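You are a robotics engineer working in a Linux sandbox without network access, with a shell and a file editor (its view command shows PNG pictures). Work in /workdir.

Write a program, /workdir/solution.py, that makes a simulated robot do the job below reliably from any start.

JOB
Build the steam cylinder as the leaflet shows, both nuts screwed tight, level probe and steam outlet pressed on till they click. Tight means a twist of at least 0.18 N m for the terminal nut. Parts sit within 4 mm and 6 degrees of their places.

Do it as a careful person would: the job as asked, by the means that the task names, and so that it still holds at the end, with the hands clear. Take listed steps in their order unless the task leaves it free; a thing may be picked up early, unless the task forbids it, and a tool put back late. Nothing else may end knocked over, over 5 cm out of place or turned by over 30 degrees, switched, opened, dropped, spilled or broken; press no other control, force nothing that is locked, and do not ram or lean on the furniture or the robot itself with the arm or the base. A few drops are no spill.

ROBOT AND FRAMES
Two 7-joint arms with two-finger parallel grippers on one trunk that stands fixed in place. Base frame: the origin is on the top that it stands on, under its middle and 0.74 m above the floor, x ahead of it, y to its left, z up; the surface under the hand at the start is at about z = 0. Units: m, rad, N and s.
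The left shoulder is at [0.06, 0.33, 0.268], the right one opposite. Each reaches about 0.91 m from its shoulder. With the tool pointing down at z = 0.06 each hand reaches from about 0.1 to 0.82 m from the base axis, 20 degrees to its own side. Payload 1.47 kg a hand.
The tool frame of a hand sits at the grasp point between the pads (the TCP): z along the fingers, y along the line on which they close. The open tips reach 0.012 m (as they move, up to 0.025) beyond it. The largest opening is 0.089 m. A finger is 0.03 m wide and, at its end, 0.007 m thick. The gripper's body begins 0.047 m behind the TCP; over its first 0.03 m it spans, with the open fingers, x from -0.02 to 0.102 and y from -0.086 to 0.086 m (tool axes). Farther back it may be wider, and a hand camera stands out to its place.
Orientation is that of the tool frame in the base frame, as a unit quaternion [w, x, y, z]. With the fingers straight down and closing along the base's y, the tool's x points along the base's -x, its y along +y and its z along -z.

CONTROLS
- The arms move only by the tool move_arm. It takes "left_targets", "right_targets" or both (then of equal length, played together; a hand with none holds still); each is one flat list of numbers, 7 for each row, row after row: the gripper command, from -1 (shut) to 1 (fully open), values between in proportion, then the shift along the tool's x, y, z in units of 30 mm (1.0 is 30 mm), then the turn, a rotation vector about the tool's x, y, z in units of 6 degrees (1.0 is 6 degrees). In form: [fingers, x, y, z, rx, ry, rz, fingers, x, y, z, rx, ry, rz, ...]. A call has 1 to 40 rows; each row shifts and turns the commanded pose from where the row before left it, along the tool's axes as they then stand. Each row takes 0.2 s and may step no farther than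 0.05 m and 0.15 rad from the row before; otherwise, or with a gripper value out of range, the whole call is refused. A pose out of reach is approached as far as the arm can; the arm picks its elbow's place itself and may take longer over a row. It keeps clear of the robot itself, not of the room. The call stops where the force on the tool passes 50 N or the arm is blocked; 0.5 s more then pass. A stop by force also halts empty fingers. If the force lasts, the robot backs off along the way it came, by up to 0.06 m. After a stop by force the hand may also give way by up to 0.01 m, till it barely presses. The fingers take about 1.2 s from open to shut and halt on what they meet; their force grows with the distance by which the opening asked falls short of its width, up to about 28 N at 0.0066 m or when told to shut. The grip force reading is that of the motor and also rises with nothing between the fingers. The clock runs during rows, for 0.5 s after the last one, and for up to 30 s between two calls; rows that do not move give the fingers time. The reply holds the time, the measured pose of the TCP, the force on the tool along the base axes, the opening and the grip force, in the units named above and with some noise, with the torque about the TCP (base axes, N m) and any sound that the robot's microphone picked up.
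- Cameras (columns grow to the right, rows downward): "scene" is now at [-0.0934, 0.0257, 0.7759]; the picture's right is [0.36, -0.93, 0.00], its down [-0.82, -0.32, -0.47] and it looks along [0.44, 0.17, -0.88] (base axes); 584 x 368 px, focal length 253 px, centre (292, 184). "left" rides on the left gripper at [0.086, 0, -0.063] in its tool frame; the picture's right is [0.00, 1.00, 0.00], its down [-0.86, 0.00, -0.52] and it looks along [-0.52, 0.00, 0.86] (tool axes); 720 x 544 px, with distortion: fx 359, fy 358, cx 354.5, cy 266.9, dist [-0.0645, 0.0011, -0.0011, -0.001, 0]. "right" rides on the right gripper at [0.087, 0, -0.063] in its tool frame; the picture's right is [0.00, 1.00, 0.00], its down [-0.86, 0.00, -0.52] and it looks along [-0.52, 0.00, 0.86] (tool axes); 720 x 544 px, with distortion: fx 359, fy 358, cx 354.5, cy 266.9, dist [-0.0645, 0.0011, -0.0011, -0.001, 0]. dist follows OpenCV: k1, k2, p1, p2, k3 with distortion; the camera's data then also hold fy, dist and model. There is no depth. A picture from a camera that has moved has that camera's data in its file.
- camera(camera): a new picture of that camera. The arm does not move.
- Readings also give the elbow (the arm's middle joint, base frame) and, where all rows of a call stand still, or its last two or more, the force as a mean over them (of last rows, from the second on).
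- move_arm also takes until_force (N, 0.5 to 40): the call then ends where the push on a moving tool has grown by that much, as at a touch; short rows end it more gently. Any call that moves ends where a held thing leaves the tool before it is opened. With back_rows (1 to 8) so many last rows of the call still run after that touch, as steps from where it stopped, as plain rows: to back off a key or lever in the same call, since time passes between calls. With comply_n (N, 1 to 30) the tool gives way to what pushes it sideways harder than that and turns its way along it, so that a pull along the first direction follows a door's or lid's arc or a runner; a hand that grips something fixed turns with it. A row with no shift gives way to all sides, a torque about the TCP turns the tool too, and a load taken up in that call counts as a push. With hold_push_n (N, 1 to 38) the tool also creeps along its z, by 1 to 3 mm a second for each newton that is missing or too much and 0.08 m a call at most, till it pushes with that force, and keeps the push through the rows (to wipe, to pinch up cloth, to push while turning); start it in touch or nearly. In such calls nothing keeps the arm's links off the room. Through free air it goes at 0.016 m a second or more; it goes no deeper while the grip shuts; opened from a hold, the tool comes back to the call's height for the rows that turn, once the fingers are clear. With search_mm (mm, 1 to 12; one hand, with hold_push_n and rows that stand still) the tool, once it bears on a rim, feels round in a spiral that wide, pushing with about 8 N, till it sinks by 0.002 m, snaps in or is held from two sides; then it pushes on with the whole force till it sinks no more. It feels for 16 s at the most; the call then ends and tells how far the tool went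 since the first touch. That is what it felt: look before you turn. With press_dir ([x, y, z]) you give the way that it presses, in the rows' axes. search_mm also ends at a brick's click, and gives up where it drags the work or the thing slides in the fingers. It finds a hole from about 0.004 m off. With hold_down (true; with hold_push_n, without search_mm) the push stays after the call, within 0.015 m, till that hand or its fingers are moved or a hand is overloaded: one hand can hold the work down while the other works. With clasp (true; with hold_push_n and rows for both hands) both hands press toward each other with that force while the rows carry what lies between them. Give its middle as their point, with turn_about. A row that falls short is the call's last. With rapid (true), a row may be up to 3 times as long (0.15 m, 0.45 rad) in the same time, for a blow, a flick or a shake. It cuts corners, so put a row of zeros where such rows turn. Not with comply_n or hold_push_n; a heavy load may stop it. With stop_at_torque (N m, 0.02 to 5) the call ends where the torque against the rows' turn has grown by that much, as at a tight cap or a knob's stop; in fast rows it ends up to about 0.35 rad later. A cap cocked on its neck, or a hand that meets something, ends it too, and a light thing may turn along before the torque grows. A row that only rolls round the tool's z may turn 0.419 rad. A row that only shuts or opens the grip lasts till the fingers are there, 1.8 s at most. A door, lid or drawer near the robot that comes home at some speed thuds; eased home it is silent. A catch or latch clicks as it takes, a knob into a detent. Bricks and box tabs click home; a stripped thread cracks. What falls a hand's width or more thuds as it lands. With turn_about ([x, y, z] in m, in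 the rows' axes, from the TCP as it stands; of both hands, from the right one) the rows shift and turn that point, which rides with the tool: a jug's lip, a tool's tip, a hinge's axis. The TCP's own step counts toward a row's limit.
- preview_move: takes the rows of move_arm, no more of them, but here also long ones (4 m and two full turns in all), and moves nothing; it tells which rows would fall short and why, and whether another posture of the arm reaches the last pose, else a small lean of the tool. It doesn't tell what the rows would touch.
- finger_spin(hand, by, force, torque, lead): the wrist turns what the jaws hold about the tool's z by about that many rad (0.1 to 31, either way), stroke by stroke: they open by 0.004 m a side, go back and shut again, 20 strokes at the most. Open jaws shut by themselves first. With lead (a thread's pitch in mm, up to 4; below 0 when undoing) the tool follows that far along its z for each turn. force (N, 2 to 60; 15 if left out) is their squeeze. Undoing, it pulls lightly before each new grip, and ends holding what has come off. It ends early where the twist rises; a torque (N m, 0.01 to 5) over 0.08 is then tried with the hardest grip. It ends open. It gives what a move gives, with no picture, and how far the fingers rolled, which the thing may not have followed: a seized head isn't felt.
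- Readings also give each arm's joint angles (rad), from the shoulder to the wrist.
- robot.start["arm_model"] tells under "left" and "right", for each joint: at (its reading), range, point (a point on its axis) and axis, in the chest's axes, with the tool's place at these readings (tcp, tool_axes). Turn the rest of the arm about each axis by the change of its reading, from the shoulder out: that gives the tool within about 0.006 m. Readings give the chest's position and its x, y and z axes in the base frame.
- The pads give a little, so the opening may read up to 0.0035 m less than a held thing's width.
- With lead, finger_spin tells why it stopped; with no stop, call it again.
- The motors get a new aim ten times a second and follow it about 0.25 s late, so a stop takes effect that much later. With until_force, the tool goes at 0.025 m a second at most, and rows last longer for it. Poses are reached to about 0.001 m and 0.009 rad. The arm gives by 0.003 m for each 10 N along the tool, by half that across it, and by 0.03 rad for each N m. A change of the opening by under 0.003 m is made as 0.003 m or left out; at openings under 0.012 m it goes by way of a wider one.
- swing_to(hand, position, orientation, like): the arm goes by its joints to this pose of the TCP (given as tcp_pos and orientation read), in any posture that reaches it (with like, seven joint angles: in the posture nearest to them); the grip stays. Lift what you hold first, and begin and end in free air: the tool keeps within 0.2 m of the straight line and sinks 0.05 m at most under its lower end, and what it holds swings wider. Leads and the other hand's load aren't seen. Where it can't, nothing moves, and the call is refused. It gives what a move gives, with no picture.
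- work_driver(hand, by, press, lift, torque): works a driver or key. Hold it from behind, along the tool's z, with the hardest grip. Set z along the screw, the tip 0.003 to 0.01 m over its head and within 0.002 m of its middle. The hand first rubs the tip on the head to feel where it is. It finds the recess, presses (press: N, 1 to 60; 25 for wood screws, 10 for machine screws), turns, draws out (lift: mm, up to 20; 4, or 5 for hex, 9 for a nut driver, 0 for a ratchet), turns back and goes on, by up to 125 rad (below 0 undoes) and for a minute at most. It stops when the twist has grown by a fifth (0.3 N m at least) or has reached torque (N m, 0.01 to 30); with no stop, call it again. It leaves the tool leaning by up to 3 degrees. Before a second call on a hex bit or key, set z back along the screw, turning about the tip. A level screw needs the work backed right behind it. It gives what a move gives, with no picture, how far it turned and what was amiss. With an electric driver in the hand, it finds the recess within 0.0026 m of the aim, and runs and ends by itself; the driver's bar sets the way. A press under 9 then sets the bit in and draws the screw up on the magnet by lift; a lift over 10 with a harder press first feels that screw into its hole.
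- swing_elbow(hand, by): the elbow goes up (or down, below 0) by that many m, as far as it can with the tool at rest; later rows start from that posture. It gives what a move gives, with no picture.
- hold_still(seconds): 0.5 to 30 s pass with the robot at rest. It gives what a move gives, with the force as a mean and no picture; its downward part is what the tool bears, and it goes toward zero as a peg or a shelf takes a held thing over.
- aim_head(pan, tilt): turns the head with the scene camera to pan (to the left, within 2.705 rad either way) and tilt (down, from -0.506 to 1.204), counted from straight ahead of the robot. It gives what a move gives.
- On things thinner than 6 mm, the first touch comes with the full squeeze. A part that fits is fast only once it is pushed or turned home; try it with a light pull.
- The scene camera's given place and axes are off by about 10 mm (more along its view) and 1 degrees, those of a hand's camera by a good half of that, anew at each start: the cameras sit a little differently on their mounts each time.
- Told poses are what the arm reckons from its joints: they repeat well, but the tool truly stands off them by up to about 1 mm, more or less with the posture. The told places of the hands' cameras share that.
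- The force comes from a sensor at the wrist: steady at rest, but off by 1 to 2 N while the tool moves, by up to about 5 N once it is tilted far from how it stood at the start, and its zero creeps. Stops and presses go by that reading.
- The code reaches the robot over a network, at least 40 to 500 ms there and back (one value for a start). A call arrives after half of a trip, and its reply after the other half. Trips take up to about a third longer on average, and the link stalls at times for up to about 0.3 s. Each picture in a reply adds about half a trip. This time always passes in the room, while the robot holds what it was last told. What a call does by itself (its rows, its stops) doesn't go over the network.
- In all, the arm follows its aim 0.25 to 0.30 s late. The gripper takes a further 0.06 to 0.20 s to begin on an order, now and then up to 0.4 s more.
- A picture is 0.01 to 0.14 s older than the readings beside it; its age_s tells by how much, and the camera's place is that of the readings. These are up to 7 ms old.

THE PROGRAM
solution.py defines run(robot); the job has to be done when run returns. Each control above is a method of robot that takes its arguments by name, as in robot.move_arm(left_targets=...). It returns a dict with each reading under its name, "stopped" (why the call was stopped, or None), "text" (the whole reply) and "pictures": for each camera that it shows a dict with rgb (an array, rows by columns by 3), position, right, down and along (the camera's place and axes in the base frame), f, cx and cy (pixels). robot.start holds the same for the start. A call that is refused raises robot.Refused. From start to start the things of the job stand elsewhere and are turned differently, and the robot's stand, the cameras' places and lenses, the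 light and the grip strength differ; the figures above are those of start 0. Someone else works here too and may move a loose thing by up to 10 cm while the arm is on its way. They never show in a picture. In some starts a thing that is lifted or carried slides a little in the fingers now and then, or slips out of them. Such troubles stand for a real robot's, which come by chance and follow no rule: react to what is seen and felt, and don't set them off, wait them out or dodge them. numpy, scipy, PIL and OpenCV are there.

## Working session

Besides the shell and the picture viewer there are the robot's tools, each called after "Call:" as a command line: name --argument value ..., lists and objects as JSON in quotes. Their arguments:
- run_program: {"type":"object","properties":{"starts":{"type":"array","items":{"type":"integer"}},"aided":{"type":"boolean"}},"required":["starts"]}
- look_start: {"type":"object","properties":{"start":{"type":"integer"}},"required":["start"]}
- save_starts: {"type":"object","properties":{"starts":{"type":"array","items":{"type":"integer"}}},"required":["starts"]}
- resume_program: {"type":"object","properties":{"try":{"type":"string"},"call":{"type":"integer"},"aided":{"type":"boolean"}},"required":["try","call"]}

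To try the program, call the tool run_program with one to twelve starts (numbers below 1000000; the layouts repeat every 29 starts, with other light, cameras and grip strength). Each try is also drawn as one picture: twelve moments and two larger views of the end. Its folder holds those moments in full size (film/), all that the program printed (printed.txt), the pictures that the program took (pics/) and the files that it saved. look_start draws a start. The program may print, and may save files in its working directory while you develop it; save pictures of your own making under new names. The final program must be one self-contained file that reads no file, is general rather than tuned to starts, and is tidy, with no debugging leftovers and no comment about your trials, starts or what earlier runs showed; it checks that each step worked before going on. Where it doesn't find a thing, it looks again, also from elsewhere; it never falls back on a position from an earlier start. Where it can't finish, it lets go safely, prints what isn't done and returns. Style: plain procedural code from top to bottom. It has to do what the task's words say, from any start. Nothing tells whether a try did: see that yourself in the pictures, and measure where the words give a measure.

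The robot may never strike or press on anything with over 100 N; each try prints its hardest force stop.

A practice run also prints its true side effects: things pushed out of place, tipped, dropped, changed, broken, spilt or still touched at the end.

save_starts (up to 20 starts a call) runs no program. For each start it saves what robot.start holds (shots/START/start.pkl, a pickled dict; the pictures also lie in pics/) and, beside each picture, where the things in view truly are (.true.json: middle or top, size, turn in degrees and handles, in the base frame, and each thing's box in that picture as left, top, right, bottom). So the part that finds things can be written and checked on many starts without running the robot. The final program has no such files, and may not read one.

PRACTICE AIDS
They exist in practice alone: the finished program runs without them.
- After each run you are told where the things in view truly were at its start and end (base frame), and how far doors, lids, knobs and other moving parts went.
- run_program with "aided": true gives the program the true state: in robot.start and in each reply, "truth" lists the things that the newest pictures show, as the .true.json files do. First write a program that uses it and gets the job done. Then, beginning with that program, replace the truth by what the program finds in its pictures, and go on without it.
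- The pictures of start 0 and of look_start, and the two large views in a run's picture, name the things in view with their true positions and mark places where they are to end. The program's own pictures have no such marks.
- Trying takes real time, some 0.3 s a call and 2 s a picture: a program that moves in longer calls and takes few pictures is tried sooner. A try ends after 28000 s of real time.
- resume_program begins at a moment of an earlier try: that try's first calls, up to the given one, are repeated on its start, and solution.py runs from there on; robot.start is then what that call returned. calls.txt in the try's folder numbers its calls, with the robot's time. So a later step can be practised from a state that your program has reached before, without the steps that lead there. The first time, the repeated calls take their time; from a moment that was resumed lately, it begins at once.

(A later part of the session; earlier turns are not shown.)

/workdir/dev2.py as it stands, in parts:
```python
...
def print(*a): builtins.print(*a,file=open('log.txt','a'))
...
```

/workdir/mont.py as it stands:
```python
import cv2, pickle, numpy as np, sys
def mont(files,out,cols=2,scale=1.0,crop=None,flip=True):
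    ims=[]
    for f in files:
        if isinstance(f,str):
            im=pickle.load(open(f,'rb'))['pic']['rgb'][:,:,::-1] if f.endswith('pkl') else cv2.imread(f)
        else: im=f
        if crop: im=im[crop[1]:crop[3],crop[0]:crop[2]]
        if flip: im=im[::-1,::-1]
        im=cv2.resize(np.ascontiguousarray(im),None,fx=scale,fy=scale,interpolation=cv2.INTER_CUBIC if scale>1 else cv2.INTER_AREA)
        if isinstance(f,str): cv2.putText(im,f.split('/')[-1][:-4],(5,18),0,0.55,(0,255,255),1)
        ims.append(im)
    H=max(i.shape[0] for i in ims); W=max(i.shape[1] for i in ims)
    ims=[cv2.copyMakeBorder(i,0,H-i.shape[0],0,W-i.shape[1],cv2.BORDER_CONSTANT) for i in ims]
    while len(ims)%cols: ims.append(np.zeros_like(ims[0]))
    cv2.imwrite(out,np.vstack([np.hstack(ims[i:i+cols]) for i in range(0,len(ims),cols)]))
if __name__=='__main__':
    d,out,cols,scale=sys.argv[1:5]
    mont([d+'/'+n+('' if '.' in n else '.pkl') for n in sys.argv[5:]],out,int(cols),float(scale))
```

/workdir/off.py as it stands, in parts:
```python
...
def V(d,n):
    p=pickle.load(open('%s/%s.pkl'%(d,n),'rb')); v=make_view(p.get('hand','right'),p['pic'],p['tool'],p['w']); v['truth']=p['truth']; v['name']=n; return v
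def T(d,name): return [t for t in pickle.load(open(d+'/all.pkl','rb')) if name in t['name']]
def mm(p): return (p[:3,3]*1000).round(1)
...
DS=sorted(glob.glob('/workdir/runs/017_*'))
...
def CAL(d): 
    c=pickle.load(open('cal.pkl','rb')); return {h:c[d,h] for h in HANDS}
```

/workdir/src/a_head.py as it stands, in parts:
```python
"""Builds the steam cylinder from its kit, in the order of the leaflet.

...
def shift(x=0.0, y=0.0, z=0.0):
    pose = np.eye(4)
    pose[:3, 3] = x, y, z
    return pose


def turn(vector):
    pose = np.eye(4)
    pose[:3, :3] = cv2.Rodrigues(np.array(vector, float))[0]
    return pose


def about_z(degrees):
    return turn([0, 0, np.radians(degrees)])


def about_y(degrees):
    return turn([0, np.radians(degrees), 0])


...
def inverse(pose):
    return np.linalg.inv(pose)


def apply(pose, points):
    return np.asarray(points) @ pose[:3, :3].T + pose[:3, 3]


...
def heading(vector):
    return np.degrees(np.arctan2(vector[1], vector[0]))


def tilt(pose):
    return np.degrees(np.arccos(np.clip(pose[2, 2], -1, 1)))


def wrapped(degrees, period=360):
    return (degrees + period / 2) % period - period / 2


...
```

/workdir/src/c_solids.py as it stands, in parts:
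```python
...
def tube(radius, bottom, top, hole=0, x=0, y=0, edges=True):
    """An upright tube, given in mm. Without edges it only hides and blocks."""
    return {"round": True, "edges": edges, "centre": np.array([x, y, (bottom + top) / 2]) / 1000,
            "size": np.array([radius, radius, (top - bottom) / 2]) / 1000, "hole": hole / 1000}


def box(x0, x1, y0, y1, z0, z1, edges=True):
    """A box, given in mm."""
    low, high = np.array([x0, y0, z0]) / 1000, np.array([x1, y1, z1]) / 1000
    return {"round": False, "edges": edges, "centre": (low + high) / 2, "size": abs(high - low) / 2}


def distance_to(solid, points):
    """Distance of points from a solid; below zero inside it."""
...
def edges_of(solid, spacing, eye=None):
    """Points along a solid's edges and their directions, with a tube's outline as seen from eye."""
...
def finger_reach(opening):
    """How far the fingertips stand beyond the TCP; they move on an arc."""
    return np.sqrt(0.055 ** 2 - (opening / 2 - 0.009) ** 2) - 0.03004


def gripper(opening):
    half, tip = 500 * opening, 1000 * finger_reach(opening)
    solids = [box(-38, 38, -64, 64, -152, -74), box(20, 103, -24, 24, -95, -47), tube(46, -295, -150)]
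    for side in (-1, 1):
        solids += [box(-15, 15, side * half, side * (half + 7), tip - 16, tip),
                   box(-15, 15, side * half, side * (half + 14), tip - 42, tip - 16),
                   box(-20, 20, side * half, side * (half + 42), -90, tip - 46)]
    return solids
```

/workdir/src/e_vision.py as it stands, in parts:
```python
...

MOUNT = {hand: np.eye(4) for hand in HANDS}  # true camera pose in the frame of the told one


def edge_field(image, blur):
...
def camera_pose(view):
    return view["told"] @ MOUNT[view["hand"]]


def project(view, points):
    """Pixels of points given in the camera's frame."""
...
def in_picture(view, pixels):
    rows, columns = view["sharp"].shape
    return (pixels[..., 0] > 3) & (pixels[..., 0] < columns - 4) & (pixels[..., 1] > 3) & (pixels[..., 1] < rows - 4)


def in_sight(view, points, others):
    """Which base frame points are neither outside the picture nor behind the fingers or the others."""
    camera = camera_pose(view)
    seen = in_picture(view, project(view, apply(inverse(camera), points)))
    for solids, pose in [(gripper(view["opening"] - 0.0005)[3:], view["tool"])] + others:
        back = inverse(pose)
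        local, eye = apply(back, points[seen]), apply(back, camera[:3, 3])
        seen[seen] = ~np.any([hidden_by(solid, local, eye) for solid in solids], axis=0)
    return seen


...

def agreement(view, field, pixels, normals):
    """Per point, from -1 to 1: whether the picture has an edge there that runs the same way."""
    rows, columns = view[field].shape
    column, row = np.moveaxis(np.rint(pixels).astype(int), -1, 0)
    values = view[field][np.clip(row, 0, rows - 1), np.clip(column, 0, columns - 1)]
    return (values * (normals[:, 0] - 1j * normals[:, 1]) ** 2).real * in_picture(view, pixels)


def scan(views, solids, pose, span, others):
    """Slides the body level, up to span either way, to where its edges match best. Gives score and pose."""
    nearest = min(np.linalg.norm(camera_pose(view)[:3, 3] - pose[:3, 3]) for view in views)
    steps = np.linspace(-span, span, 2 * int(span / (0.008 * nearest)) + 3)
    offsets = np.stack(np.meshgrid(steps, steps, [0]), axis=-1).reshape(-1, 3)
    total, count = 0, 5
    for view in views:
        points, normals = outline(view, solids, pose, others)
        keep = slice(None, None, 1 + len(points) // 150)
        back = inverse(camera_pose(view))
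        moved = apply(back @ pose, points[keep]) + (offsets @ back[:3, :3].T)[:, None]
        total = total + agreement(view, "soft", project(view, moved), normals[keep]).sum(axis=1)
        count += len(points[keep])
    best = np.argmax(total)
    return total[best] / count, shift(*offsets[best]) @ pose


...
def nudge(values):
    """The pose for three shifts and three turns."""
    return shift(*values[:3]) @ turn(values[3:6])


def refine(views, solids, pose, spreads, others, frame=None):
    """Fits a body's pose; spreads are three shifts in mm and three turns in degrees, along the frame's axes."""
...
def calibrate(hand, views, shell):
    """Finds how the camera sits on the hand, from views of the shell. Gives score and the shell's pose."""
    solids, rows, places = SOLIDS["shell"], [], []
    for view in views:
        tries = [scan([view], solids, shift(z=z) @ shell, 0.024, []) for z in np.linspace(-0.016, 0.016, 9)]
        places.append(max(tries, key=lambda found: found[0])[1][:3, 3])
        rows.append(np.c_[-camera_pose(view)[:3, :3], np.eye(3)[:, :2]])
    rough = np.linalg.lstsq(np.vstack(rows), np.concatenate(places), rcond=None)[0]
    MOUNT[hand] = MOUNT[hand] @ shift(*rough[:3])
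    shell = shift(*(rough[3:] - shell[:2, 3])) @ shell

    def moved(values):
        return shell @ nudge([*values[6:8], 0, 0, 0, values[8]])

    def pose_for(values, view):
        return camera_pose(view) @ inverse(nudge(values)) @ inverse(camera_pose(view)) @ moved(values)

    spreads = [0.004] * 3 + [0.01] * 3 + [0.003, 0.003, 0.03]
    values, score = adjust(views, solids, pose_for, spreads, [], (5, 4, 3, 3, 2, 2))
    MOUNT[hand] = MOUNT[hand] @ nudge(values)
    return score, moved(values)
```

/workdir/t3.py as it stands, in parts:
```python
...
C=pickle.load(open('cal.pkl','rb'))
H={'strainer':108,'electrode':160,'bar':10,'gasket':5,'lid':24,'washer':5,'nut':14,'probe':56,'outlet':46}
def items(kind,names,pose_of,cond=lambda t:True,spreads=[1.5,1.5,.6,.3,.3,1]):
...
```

View /workdir/v/a.png

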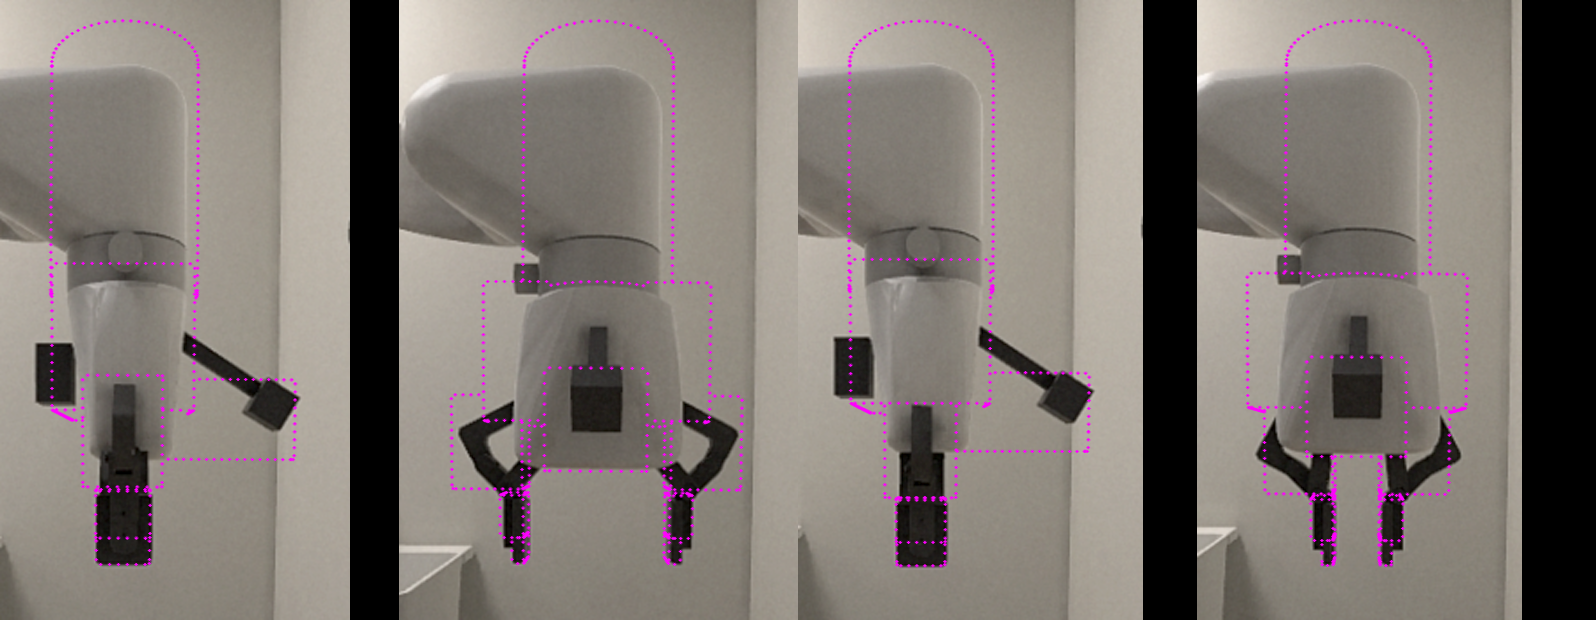

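```bash
cd /workdir
python3 - <<'EOF'
s=open('src/c_solids.py').read()
a=s.index('def gripper')
s=s[:a]+'''def fingers(opening, closing_to=None):
    """Both fingers in the tool's frame; with closing_to, the room that they sweep."""
    narrow = opening if closing_to is None else closing_to
    inner, outer, tip = 500 * narrow, 500 * opening, 1000 * finger_reach(narrow)
    solids = []
    for side in (-1, 1):
        solids += [box(-15, 15, side * inner, side * (outer + 7), tip - 10, tip),
                   box(-15, 15, side * inner, side * (outer + 13), tip - 44, tip - 10),
                   box(-15, 15, side * (inner + 2), side * (outer + 26), tip - 56, tip - 44),
                   box(-15, 15, side * (inner + 2), side * (outer + 47), -92, tip - 56)]
    return solids


HAND_BODY = [box(-25, 25, -53, 53, -80, -44), box(-37, 37, -53, 53, -150, -80), box(-54, -30, -16, 16, -120, -78),
             box(66, 104, -16, 16, -98, -53), box(30, 66, -8, 8, -125, -78), tube(54, -178, -150), tube(42, -290, -178)]

'''
open('src/c_solids.py','w').write(s)
s=open('src/e_vision.py').read()
s=s.replace('gripper(view["opening"] - 0.0005)[3:]','fingers(view["opening"] + 0.0005)')
s=s.replace('''def scan(views, solids, pose, span, others):
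    """Slides the body level, up to span either way, to where its edges match best. Gives score and pose."""''','''def scan(views, solids, pose, span, others, plane=np.eye(3)[:2]):
    """Slides the body in the plane, up to span either way, to where its edges match best. Gives score and pose."""''')
s=s.replace('offsets = np.stack(np.meshgrid(steps, steps, [0]), axis=-1).reshape(-1, 3)','offsets = np.stack(np.meshgrid(steps, steps), axis=-1).reshape(-1, 2) @ plane')
s=s.replace('''def agreement(view, field, pixels, normals):
    """Per point, from -1 to 1: whether the picture has an edge there that runs the same way."""
    rows, columns = view[field].shape
    column, row = np.moveaxis(np.rint(pixels).astype(int), -1, 0)
    values = view[field][np.clip(row, 0, rows - 1), np.clip(column, 0, columns - 1)]
    return (values * (normals[:, 0] - 1j * normals[:, 1]) ** 2).real * in_picture(view, pixels)
''','''def sample(image, pixels):
    column, row = np.moveaxis(np.rint(pixels).astype(int), -1, 0)
    return image[np.clip(row, 0, image.shape[0] - 1), np.clip(column, 0, image.shape[1] - 1)]


def agreement(view, field, pixels, normals):
    """Per point, from -1 to 1: whether the picture has an edge there that runs the same way."""
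    return (sample(view[field], pixels) * (normals[:, 0] - 1j * normals[:, 1]) ** 2).real * in_picture(view, pixels)
''')
s=s.replace('''MOUNT = {hand: np.eye(4) for hand in HANDS}  # true camera pose in the frame of the told one
''','''MOUNT = {hand: np.eye(4) for hand in HANDS}  # true camera pose in the frame of the told one
WHITE = {}                                   # the shell's colour as each camera sees it
''')
s=s.replace('''    MOUNT[hand] = MOUNT[hand] @ nudge(values)
    return score, moved(values)
''','''    MOUNT[hand] = MOUNT[hand] @ nudge(values)
    rim = apply(moved(values), edges_of(tube(78.4, 148.9, 149), 0.01)[0])
    WHITE[hand] = np.median(np.vstack([colours_at(view, rim) for view in views]), axis=0)
    return score, moved(values)
''')
s=s.replace('''def agreement(''','''def colours_at(view, points):
    return sample(view["image"], project(view, apply(inverse(camera_pose(view)), points)))


def agreement(''')
open('src/e_vision.py','w').write(s)
EOF
cat > src/d_kit.py <<'EOF'

# ---------------------------------------------------------------- the kit

BOARD_TOP = 0.012
ELECTRODE_STANDS = ((0.075, -0.162), (0.075, -0.227))

# Solids in mm. The board and the shell count z from the table, each part from its own bottom.
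SOLIDS = {
    "board": [box(-170, 170, -420, 420, 0, 12), tube(11, 12, 48, x=-35, y=-290)]
    + [box(33, 117, y - 9.5, y + 9.5, 12, 50) for y in (-162, -227)]
    + [box(-164, -6, y - 5, y + 5, 12, 22) for y in (165, 215)]
    + [box(-146, -114, y - 4, y + 4, 12, 22) for y in (-30, 30)]
    + [tube(7, 12, 21, x=-35, y=y) for y in (-160, -220)]
    + [box(-80, 80, -80, 80, 12, 20, edges=False)],
    "shell": [tube(80.7, 133, 149, hole=76.1), tube(76.4, 131, 137.4, hole=68), tube(18.9, 24, 43.2, hole=15.7),
              box(-34.5, 34.5, 44.1, 56, 24, 53.5), box(-34.5, 34.5, -56, -44.1, 24, 53.5),
              tube(74, 12, 132, hole=67.5, edges=False), tube(68, 12, 24, edges=False)],
    "strainer": [tube(15.1, 0, 85.5), tube(6.4, 85.5, 107)],
    "electrode": [tube(6.7, 86, 117.2), tube(2.85, 117.2, 160), box(-30, 30, -1, 1, 0, 86)],
    "bar": [box(-13, 13, -63, 63, 0, 10)] + [tube(9.4, 9.9, 10, y=y) for y in (-50, 0, 50)],
    "gasket": [tube(75.5, 0, 4.9, hole=68.8)],
    "lid": [tube(75.6, 0, 5.6), tube(12, 5.6, 24, hole=8.8), tube(8.9, 5.6, 13.7, hole=4.8, x=-48)]
    + [tube(10.8, 5.6, 19.6, hole=3.4, y=y) for y in (-50, 50)],
    "washer": [tube(12, 0, 4.7, hole=3.7)],
    "nut": [tube(12.8, 4, 14, hole=3.05), tube(7, 0, 4, hole=3.05)],
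    "probe": [tube(8, 34.5, 55.8), tube(2.4, 0.3, 34.5)],
    "outlet": [tube(16.9, 15, 18.5, hole=8.5), tube(16.7, 0, 15, hole=13.2), tube(11.4, 18.5, 45.8, hole=8.5)],
}

# Colour against the shell's white, as ranges of log(red / green), log(blue / green) and log(green).
COLOURS = {
    "strainer": ((-2.0, -0.3), (-2.0, -0.15), (-3.0, 0.3)),
    "bar": ((0.38, 0.72), (-2.0, -0.38), (-1.3, 0.1)),
    "gasket": ((0.55, 2.0), (-0.45, 0.1), (-2.2, -0.3)),
    "lid": ((-0.07, 0.07), (-0.07, 0.07), (-0.36, 0.6)),
    "washer": ((-0.1, 0.12), (-0.08, 0.2), (-2.8, -1.05)),
    "nut": ((0.05, 0.42), (-1.5, -0.5), (-2.0, 0.6)),
    "probe": ((0.05, 0.42), (-5.0, -0.75), (-1.6, 0.5)),
    "outlet": ((-0.4, -0.04), (0.06, 0.4), (-3.0, -0.4)),
}

# Inner and outer radius of the patch of colour that a part makes from above.
PATCHES = {"strainer": (0, 0.018), "bar": (0, 0.05), "gasket": (0.066, 0.078), "lid": (0, 0.072),
           "washer": (0, 0.012), "nut": (0, 0.012), "probe": (0, 0.01), "outlet": (0, 0.018)}

# How a part can lie, as tilt and the step in which to try headings; then the tilts it takes across an edge.
RESTS = {
    "strainer": (((0, 360), (90, 6)), ()),
    "bar": (((0, 5),), ()),
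    "gasket": (((0, 360),), ()),
    "lid": (((0, 6),), ()),
    "washer": (((0, 360),), ()),
    "nut": (((0, 360), (180, 360), (90, 20)), ((62, 20), (118, 20), (25, 30), (155, 30))),
    "probe": (((90, 10),), ((77, 10), (103, 10))),
    "outlet": (((101, 12), (0, 360), (180, 360)), ((77, 12), (125, 12))),
}

EOF
cat > src/f_find.py <<'EOF'

# ---------------------------------------------------------------- finding the parts

SCENE = {"board": None, "cylinder": None}  # their poses
BUILT = []   # solids of the cylinder as far as it is built
LOOSE = []   # the parts still to be fitted: {"kind", "pose"}


def bodies(without=None):
    """Everything known that can hide or obstruct a part, as solids and pose."""
    return [(BUILT, SCENE["cylinder"]), (SOLIDS["board"], SCENE["board"])] + [
        (SOLIDS[part["kind"]], part["pose"]) for part in LOOSE if part is not without]


def surface(solids, spacing=0.004):
    return np.vstack([edges_of(solid, spacing)[0] for solid in solids])


def middle(kind, pose):
    return apply(pose, SOLIDS[kind][0]["centre"])


def blockers(views, point, reach, without=None):
    """Those solids that lie near enough to the lines of sight to hide something within reach of the point."""
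    lines = np.vstack([np.linspace(point, camera_pose(view)[:3, 3], 40) for view in views])
    near = [([solid for solid in solids if distance_to(solid, apply(inverse(pose), lines)).min() < reach + 0.006], pose)
            for solids, pose in bodies(without)]
    return [body for body in near if body[0]]


def coloured(view, kind, points):
    red, green, blue = np.log((colours_at(view, points) + 1) / WHITE[view["hand"]]).T
    return np.all([(value > low) & (value < high)
                   for value, (low, high) in zip((red - green, blue - green, green), COLOURS[kind])], axis=0)


def colour_share(views, kind, pose, others):
    """How much of the part, if it stood at this pose, would show its colour."""
    if kind not in COLOURS:
        return 1.0
    core = dict(SOLIDS[kind][0])
    core["size"] = np.maximum(core["size"] - 0.003, 0.001)
    if core["round"] and core["hole"]:
        core["hole"] += 0.003
    points = apply(pose, surface([core]))
    hits = np.concatenate([coloured(view, kind, points[in_sight(view, points, others)]) for view in views])
    return hits.sum() / (len(hits) + 1)


def resting(kind, point, level, part_tilt, part_heading):
    """The pose of a part that rests on this level with its middle over the point."""
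    pose = about_z(part_heading) @ about_y(part_tilt)
    lowest = apply(pose, surface(SOLIDS[kind], 0.002))[:, 2].min()
    return shift(*(point[:2] - middle(kind, pose)[:2]), level - lowest) @ pose


def levels_near(point):
    """Heights of the surfaces near the point that a part could rest on."""
    local = apply(inverse(SCENE["board"]), point)
    levels = [solid["centre"][2] + solid["size"][2] for solid in SOLIDS["board"] if solid["edges"]
              and distance_to(solid, np.array([[*local[:2], solid["centre"][2]]]))[0] < 0.03]
    if (abs(local[:2]) > SOLIDS["board"][0]["size"][:2] - 0.02).any():
        levels.append(0.0)
    return sorted(set(np.round(levels, 4)))


def rests_near(kind, point):
    if kind == "electrode":
        stand = shift(*point[:2], BOARD_TOP) @ about_z(heading(SCENE["board"][:3, 0]))
        return [stand @ turn([np.radians(lean), 0, 0]) for lean in np.arange(-2.4, 2.5, 0.8)]
    level_rests, edge_rests = RESTS[kind]
    levels, poses = levels_near(point), []
    for level in levels:
        for part_tilt, step in level_rests + (edge_rests if level < levels[-1] else ()):
            first, axis = resting(kind, point, level, part_tilt, 0), shift(*point[:2])
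            poses += [axis @ about_z(angle) @ inverse(axis) @ first for angle in range(0, 180 if kind == "bar" else 360, step)]
    return poses


def best_fit(views, kind, poses, span, spreads, without=None):
    """Tries a part near each of the poses. Gives score and pose of the best fit."""
    solids = SOLIDS[kind]
    point = middle(kind, poses[0])
    others = blockers(views, point, span + np.linalg.norm(surface(solids) - solids[0]["centre"], axis=1).max(), without)
    rough = sorted((scan(views, solids, pose, span, others) for pose in poses), key=lambda found: -found[0])
    fits = [refine(views, solids, pose, spreads, others) for _, pose in rough[:6]]
    return max(((score * min(1, 0.3 + 1.4 * colour_share(views, kind, pose, others)), pose) for score, pose in fits),
               key=lambda found: found[0])


def identify(views, kind, point, span, without=None):
    """Finds how a part lies near the point. Gives score and pose."""
    views = [view for view in views if in_picture(view, project(view, apply(inverse(camera_pose(view)), point)))]
    if not views:
        return 0.0, None
    views = sorted(views, key=lambda view: np.linalg.norm(camera_pose(view)[:3, 3] - point))[:3]
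    spreads = (3, 3, 0.5, 1, 0.3, 1) if kind == "electrode" else (3, 3, 1, 2, 2, 4)
    return best_fit(views, kind, rests_near(kind, point), span, spreads, without)


def patches(views, kind, count):
    """The places on and round the board where the kind's colour is thickest."""
    cell = 0.0025
    x, y = np.meshgrid(np.arange(-0.3, 0.32, cell), np.arange(-0.445, 0.445, cell))
    points = apply(SCENE["board"], np.c_[x.ravel(), y.ravel(), np.full(x.size, 0.024)])
    for view in views:
        view.setdefault("ground", in_sight(view, points, [(SOLIDS["shell"], SCENE["cylinder"])]))
    votes = sum(coloured(view, kind, points) & view["ground"] for view in views) / (sum(view["ground"] for view in views) + 0.3)
    inner, outer = PATCHES[kind]
    steps = np.arange(-int(1.6 * outer / cell), int(1.6 * outer / cell) + 1) * cell
    radius = np.hypot(steps, steps[:, None])
    inside, around = (radius >= inner) & (radius <= outer), radius > 1.3 * outer
    strength = cv2.filter2D(votes.reshape(x.shape), -1, inside / inside.sum() - 0.7 * around / around.sum()).ravel()
    found = []
    while len(found) < count and strength.max() > 0.06:
        found.append(points[np.argmax(strength)])
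        strength[np.linalg.norm(points - found[-1], axis=1) < 2 * outer] = 0
    return found


def find_parts(views, kinds):
    """Lists the wanted parts anew; kinds names each of them once."""
    LOOSE.clear()
    for kind in dict.fromkeys(kinds):
        count = kinds.count(kind)
        if kind == "electrode":
            places = [apply(SCENE["board"], [*stand, 0.1]) for stand in ELECTRODE_STANDS]
        else:
            places = patches(views, kind, count + 2)
        span = 0.004 if kind == "electrode" else 0.02 if kind in ("strainer", "bar") else 0.012
        fits = sorted((identify(views, kind, place, span) for place in places), key=lambda found: -found[0])
        for score, pose in fits:
            known = [part for part in LOOSE if part["kind"] == kind]
            if score > 0.2 and len(known) < count and all(
                    np.linalg.norm(middle(kind, pose) - middle(kind, part["pose"])) > 0.015 for part in known):
                LOOSE.append({"kind": kind, "pose": pose, "score": score})


def find_shell(views):
    """Searches the whole work area for the shell's rim. Gives score and pose."""
    tiles = [scan(views, SOLIDS["shell"][:2], shift(x, y), 0.04, [])
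             for x in np.arange(0.24, 0.53, 0.07) for y in np.arange(-0.2, 0.45, 0.07)]
    return max(tiles, key=lambda found: found[0])


def find_board(views):
    """The board lies under the shell; its edges and fixtures give its exact pose."""
    others = [(SOLIDS["shell"], SCENE["cylinder"])]
    tries = [scan(views, SOLIDS["board"], SCENE["cylinder"] @ about_z(angle), 0.006, others) for angle in np.arange(-4, 4.1, 0.5)]
    return refine(views, SOLIDS["board"], max(tries, key=lambda found: found[0])[1], (3, 3, 0.01, 0.01, 0.01, 1), others)

EOF
cat >> off.py <<'EOF'
HH={'strainer':108,'electrode':160,'bar':10,'gasket':5,'lid':24,'washer':5,'nut':14,'probe':56,'outlet':46}
def compare(kind,pose,truth):
    c=apply(pose,[0,0,HH[kind]/2000]); ts=[t for t in truth if kind in t['name']]
    if not ts: return '%s: no truth'%kind,0
    t=min(ts,key=lambda t:np.linalg.norm(c-t['centre'])); e=(c-t['centre'])*1000
    if t['tilt']>20 and t['tilt']<160: dy=wrapped(heading(pose[:3,2])-t['yaw']-90,180)
    elif kind in('lid','bar','electrode'): dy=wrapped(heading(pose[:3,0])-t['yaw']-90,360 if kind=='lid' else 180)
    else: dy=0
    bad=np.linalg.norm(e)>2.5 or abs(tilt(pose)-t['tilt'])>5 or abs(dy)>4
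    return '%s e%s tilt %.0f/%d dyaw %.1f'%(kind,e.round(1).tolist(),tilt(pose),t['tilt'],dy),bad
ALLK=['lid','gasket','bar','strainer','electrode','electrode','outlet','probe','washer','washer','nut','nut']
EOF
cat > t7.py <<'EOF'
exec(open('off.py').read())
ST={}
for d in DS:
    t0=time.time(); sv=[V(d,'sv%d'%i) for i in range(4)]
    for h in HANDS: MOUNT[h]=np.eye(4)
    s0,shell=find_shell(sv[:2]); tr=T(d,''); sh=np.array(T(d,'shell')[0]['centre']); t1=time.time()
    e0=mm(shell)[:2]-sh[:2]*1000
    for h,k in (('left','L'),('right','R')): sc,shell=calibrate(h,[V(d,'cal%s%d'%(k,i)) for i in range(4)],shell)
    SCENE['cylinder']=shell; BUILT[:]=SOLIDS['shell']; sb,SCENE['board']=find_board(sv); t2=time.time()
    find_parts(sv,ALLK)
    print(d[-2:],'shell %.2f'%s0,e0,'cal %.2f'%sc,'board %.2f'%sb,mm(SCENE['board'])[:2]-sh[:2]*1000,'%.2f'%heading(SCENE['board'][:3,0]),'n',len(LOOSE),'t %.1f %.1f %.1f'%(t1-t0,t2-t1,time.time()-t2),' '.join('%s%.2f'%(p['kind'][0],p['score']) for p in LOOSE))
    for p in LOOSE:
        s,bad=compare(p['kind'],p['pose'],tr)
        if bad: print('     ',s)
    ST[d]=(dict(MOUNT),dict(WHITE),dict(SCENE),list(LOOSE))
pickle.dump(ST,open('st.pkl','wb'))
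EOF
python3 t7.py
```

```text
30 shell 0.62 [0.4 4.6] cal 0.60 board 0.30 [0.  0.8] -0.29 n 12 t 0.6 1.7 11.8 l0.55 g0.61 b0.46 s0.38 e0.32 e0.22 o0.30 p0.33 w0.44 w0.36 n0.41 n0.40
      strainer e[-1.8, 1.3, 2.8] tilt 0/0 dyaw 0.0
      nut e[115.2, 124.6, 5.6] tilt 63/0 dyaw 0.0
33 shell 0.68 [ 0.4 -0.8] cal 0.66 board 0.27 [ 1.5 -2. ] -0.28 n 12 t 0.6 1.8 11.5 l0.60 g0.67 b0.42 s0.52 e0.35 e0.29 o0.36 p0.35 w0.54 w0.47 n0.46 n0.37
      gasket e[1.9, 2.0, -0.0] tilt 1/0 dyaw 0.0
      bar e[0.1, 2.5, -3.4] tilt 5/0 dyaw -0.6
      strainer e[3.0, -4.2, -0.8] tilt 3/0 dyaw 0.0
      electrode e[2.5, -2.4, -0.4] tilt 2/1 dyaw 0.6
      electrode e[2.5, -2.3, -0.7] tilt 2/1 dyaw -1.0
      probe e[0.0, -3.0, 0.6] tilt 90/90 dyaw -0.2
      washer e[0.8, -0.7, -8.4] tilt 1/0 dyaw 0.0
      washer e[0.7, -1.9, -9.3] tilt 0/0 dyaw 0.0
      nut e[1.2, -2.3, -0.1] tilt 0/180 dyaw 0.0
36 shell 0.66 [ 0.4 -2.3] cal 0.64 board 0.38 [-0.1  1.6] 0.04 n 12 t 0.7 1.8 10.3 l0.60 g0.69 b0.46 s0.28 e0.32 e0.27 o0.41 p0.33 w0.46 w0.44 n0.53 n0.47
      strainer e[-11.7, 0.4, 0.6] tilt 90/90 dyaw 0.4
39 shell 0.75 [ 0.4 -3.1] cal 0.64 board 0.26 [-1.4  1.6] 0.25 n 12 t 0.7 1.9 11.4 l0.55 g0.57 b0.46 s0.41 e0.29 e0.28 o0.28 p0.32 w0.45 w0.43 n0.49 n0.46
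      strainer e[-2.7, 2.6, 1.2] tilt 2/0 dyaw 0.0
40 shell 0.69 [ 0.4 -3.1] cal 0.65 board 0.35 [-0.2  0. ] -0.17 n 12 t 0.7 1.9 10.7 l0.63 g0.60 b0.58 s0.46 e0.37 e0.35 o0.44 p0.32 w0.51 w0.50 n0.49 n0.36
      bar e[-0.5, 0.1, 1.7] tilt 7/0 dyaw -0.3
      probe e[-1.7, -2.8, -11.3] tilt 77/90 dyaw -4.2
      nut e[-1.9, 0.9, 0.7] tilt 62/61 dyaw -26.9
44 shell 0.71 [-2.7 -4.6] cal 0.64 board 0.29 [-0.3 -0.5] -0.32 n 12 t 0.6 1.8 9.9 l0.53 g0.65 b0.50 s0.53 e0.36 e0.23 o0.35 p0.26 w0.47 w0.41 n0.50 n0.46
      bar e[-0.5, -0.4, 1.2] tilt 6/0 dyaw -0.2
45 shell 0.64 [  0.4 -10. ] cal 0.63 board 0.37 [-0.4 -0.5] -0.18 n 11 t 0.6 1.7 9.8 l0.62 g0.67 b0.47 s0.60 e0.34 e0.33 p0.30 w0.51 w0.51 n0.52 n0.51
      strainer e[-0.8, -3.0, -0.6] tilt 0/0 dyaw 0.0
      electrode e[0.8, -2.5, 0.0] tilt 2/1 dyaw -0.7
      electrode e[-0.3, -2.8, -0.4] tilt 0/1 dyaw 0.1
54 shell 0.70 [ 0.4 -5.4] cal 0.66 board 0.33 [-0.5 -0.4] -0.58 n 12 t 0.6 1.7 10.1 l0.50 g0.60 b0.34 s0.41 e0.33 e0.31 o0.30 p0.27 w0.37 w0.36 n0.37 n0.22
      strainer e[-0.2, -3.3, -0.1] tilt 1/0 dyaw 0.0
      electrode e[1.8, -2.8, -0.3] tilt 0/1 dyaw -0.6
      electrode e[2.4, -1.7, 0.0] tilt 2/1 dyaw -0.7
      outlet e[-1.2, 0.9, 2.2] tilt 101/101 dyaw 0.3
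      nut e[2.3, 3.6, 11.6] tilt 90/69 dyaw 14.2
```

```bash
cd /workdir && ls && wc -l src/*.py && cat src/a_head.py src/b_motion.py
```

```text
__pycache__
cal.pkl
calL0.npy
dev.py
dev2.py
devk.py
m1.pkl
m1.py
m2.pkl
m2.py
meas.py
mont.py
off.py
pics
runs
shots
solution.py
src
st.pkl
start0
t1.py
t2.py
t3.py
t4.py
t5.py
t6.py
t7.py
t_ik.py
tab.py
v
   78 src/a_head.py
  138 src/b_motion.py
   98 src/c_solids.py
   57 src/d_kit.py
  190 src/e_vision.py
  151 src/f_find.py
  712 total
"""Builds the steam cylinder from its kit, in the order of the leaflet.

Lengths are in metres and poses are 4 x 4 matrices in the base frame. Every part is
described by a few tubes and boxes; these serve both to measure its pose from the
edges in the hand cameras' pictures and to keep the grippers clear of it.
"""
import cv2
import numpy as np
from scipy.ndimage import map_coordinates
from scipy.spatial.transform import Rotation

HANDS = ("left", "right")
UP = np.array([0.0, 0.0, 1.0])
FULL_OPENING = 0.0889

ROBOT = {}    # the robot, its arm model and its newest readings
AIM = {}      # commanded pose of each hand
OPENING = {}  # commanded opening of each hand


class Trouble(Exception):
    """A step did not go as planned."""


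# ---------------------------------------------------------------- poses

def shift(x=0.0, y=0.0, z=0.0):
    pose = np.eye(4)
    pose[:3, 3] = x, y, z
    return pose


def turn(vector):
    pose = np.eye(4)
    pose[:3, :3] = cv2.Rodrigues(np.array(vector, float))[0]
    return pose


def about_z(degrees):
    return turn([0, 0, np.radians(degrees)])


def about_y(degrees):
    return turn([0, np.radians(degrees), 0])


def turn_vector(matrix):
    return Rotation.from_matrix(matrix[:3, :3]).as_rotvec()


def inverse(pose):
    return np.linalg.inv(pose)


def apply(pose, points):
    return np.asarray(points) @ pose[:3, :3].T + pose[:3, 3]


def unit(vectors):
    return vectors / np.maximum(np.linalg.norm(vectors, axis=-1, keepdims=True), 1e-12)


def heading(vector):
    return np.degrees(np.arctan2(vector[1], vector[0]))


def tilt(pose):
    return np.degrees(np.arccos(np.clip(pose[2, 2], -1, 1)))


def wrapped(degrees, period=360):
    return (degrees + period / 2) % period - period / 2


def hand_pose(point, yaw, lean=0.0):
    """Fingers down at point, the camera looking towards yaw; lean swings the fingers that way."""
    return shift(*point) @ about_z(yaw) @ about_y(180 - lean)


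# ---------------------------------------------------------------- arms

def call(control, **arguments):
    reply = getattr(ROBOT["robot"], control)(**arguments)
    ROBOT["now"].update(reply)
    return reply


def reading(hand, name):
    return ROBOT["now"][hand + "_" + name]


def tool_pose(hand):
    w, x, y, z = reading(hand, "orientation")
    pose = shift(*reading(hand, "tcp_pos"))
    pose[:3, :3] = Rotation.from_quat([x, y, z, w]).as_matrix()
    return pose


def arm_chain(hand, joints):
    """Tool pose, joint axes and points on them for these joint angles."""
    model = ROBOT["arms"][hand]
    pose = shift(*ROBOT["now"]["chest position"])
    axes, points = [], []
    for axis, point, change in zip(model["axis"], model["point"], joints - model["at"]):
        axes.append(pose[:3, :3] @ axis)
        points.append(apply(pose, point))
        step = turn(axis * change)
        step[:3, 3] = point - step[:3, :3] @ point
        pose = pose @ step
    tool = shift(*model["tcp"])
    tool[:3, :3] = model["tool_axes"].T
    return pose @ tool, np.array(axes), np.array(points)


def posture(hand, goal):
    """Joint angles that reach goal with the elbow up and well inside the limits, or None."""
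    model = ROBOT["arms"][hand]
    outward = apply(goal, [0, 0, -0.2]) - model["point"][0]
    joints = np.array([np.radians(heading(outward)) * model["axis"][0][2], 0.2, 0, 1.6, 0, 1.3, 0])
    moving = [0, 1, 3, 4, 5, 6]
    for count in range(25):
        tool, axes, points = arm_chain(hand, joints)
        error = np.r_[goal[:3, 3] - tool[:3, 3], 0.3 * turn_vector(goal @ inverse(tool))]
        if count == 0:
            joints[6] = error[3:] @ axes[6] / 0.3
        elif np.linalg.norm(error) < 3e-4:
            joints = wrapped(joints, 2 * np.pi)
            inside = (joints > model["range"][:, 0] + 0.08) & (joints < model["range"][:, 1] - 0.08)
            return joints if inside.all() and joints[3] > 0.6 and joints[5] > 0.25 else None
        else:
            jacobian = np.vstack([np.cross(axes, tool[:3, 3] - points).T, 0.3 * axes.T])[:, moving]
            step = np.linalg.solve(jacobian.T @ jacobian + 2e-5 * np.eye(6), jacobian.T @ error)
            joints[moving] += step * min(1, 0.5 / max(abs(step).max(), 1e-9))
    return None


def rows_between(hand, start, goal, step):
    travel = goal[:3, 3] - start[:3, 3]
    spin = turn_vector(inverse(start) @ goal)
    count = max(1, np.ceil(np.linalg.norm(travel) / step), np.ceil(np.linalg.norm(spin) / 0.13))
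    count = int(min(count, 40))
    fingers = np.clip(2 * OPENING[hand] / FULL_OPENING - 1, -1, 1)
    rows = []
    for k in range(count):
        axes = (start @ turn(spin * k / count))[:3, :3]
        rows += [fingers, *(axes.T @ travel / count / 0.03), *(spin / count / np.radians(6))]
    return [float(value) for value in rows]


def reachable(hand, goal):
    rows = rows_between(hand, AIM[hand], goal, 0.04)
    return "every row is in reach" in ROBOT["robot"].preview_move(**{hand + "_targets": rows})["text"]


def move(hand, goal, step=0.03, **options):
    """Moves in a straight line. With options, a stop is left for the caller to judge."""
    start = AIM[hand]
    reply = call("move_arm", **{hand + "_targets": rows_between(hand, start, goal, step)}, **options)
    reached = tool_pose(hand)
    short = "out of reach" in reply["text"]
    if reply["stopped"] and "until_force" in options and not short:
        way = unit(goal[:3, 3] - start[:3, 3])
        AIM[hand] = shift(*(way * (way @ (reached[:3, 3] - goal[:3, 3])))) @ goal
    elif reply["stopped"] or short or "hold_push_n" in options:
        AIM[hand] = reached
    else:
        AIM[hand] = goal
    if short or (reply["stopped"] and not options):
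        raise Trouble("the %s hand was stopped: %s" % (hand, reply["stopped"] or "out of reach"))
    return reply


def rise(hand, height, step=0.03, **options):
    return move(hand, shift(z=height) @ AIM[hand], step, **options)


def settle(hand, goal):
    """Moves to goal and trims away what the joints' friction leaves."""
    move(hand, goal, 0.015)
    for _ in range(3):
        error = goal[:3, 3] - tool_pose(hand)[:3, 3]
        if np.linalg.norm(error[:2]) < 0.0003:
            break
        move(hand, shift(*(0.7 * error)) @ AIM[hand])


def jaws(hand, opening):
    OPENING[hand] = opening
    move(hand, AIM[hand])
    return reading(hand, "gripper_width")


def swing(hand, goal):
    """Goes by the joints to goal, through free air. False if the arm cannot take that pose."""
    joints = posture(hand, goal)
    if joints is None:
        return False
    x, y, z, w = Rotation.from_matrix(goal[:3, :3]).as_quat().tolist()
    try:
        reply = call("swing_to", hand=hand, position=goal[:3, 3].tolist(), orientation=[w, x, y, z],
                     like=joints.tolist())
    except ROBOT["robot"].Refused:
        return False
    AIM[hand] = tool_pose(hand) if reply["stopped"] else goal
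    if reply["stopped"]:
        raise Trouble("the %s hand was stopped: %s" % (hand, reply["stopped"]))
    return True


def connect(robot):
    ROBOT.update(robot=robot, now=dict(robot.start), arms={})
    for hand in HANDS:
        ROBOT["arms"][hand] = {key: np.array(value, float) for key, value in robot.start["arm_model"][hand].items()}
        AIM[hand] = tool_pose(hand)
        OPENING[hand] = reading(hand, "gripper_width")
```

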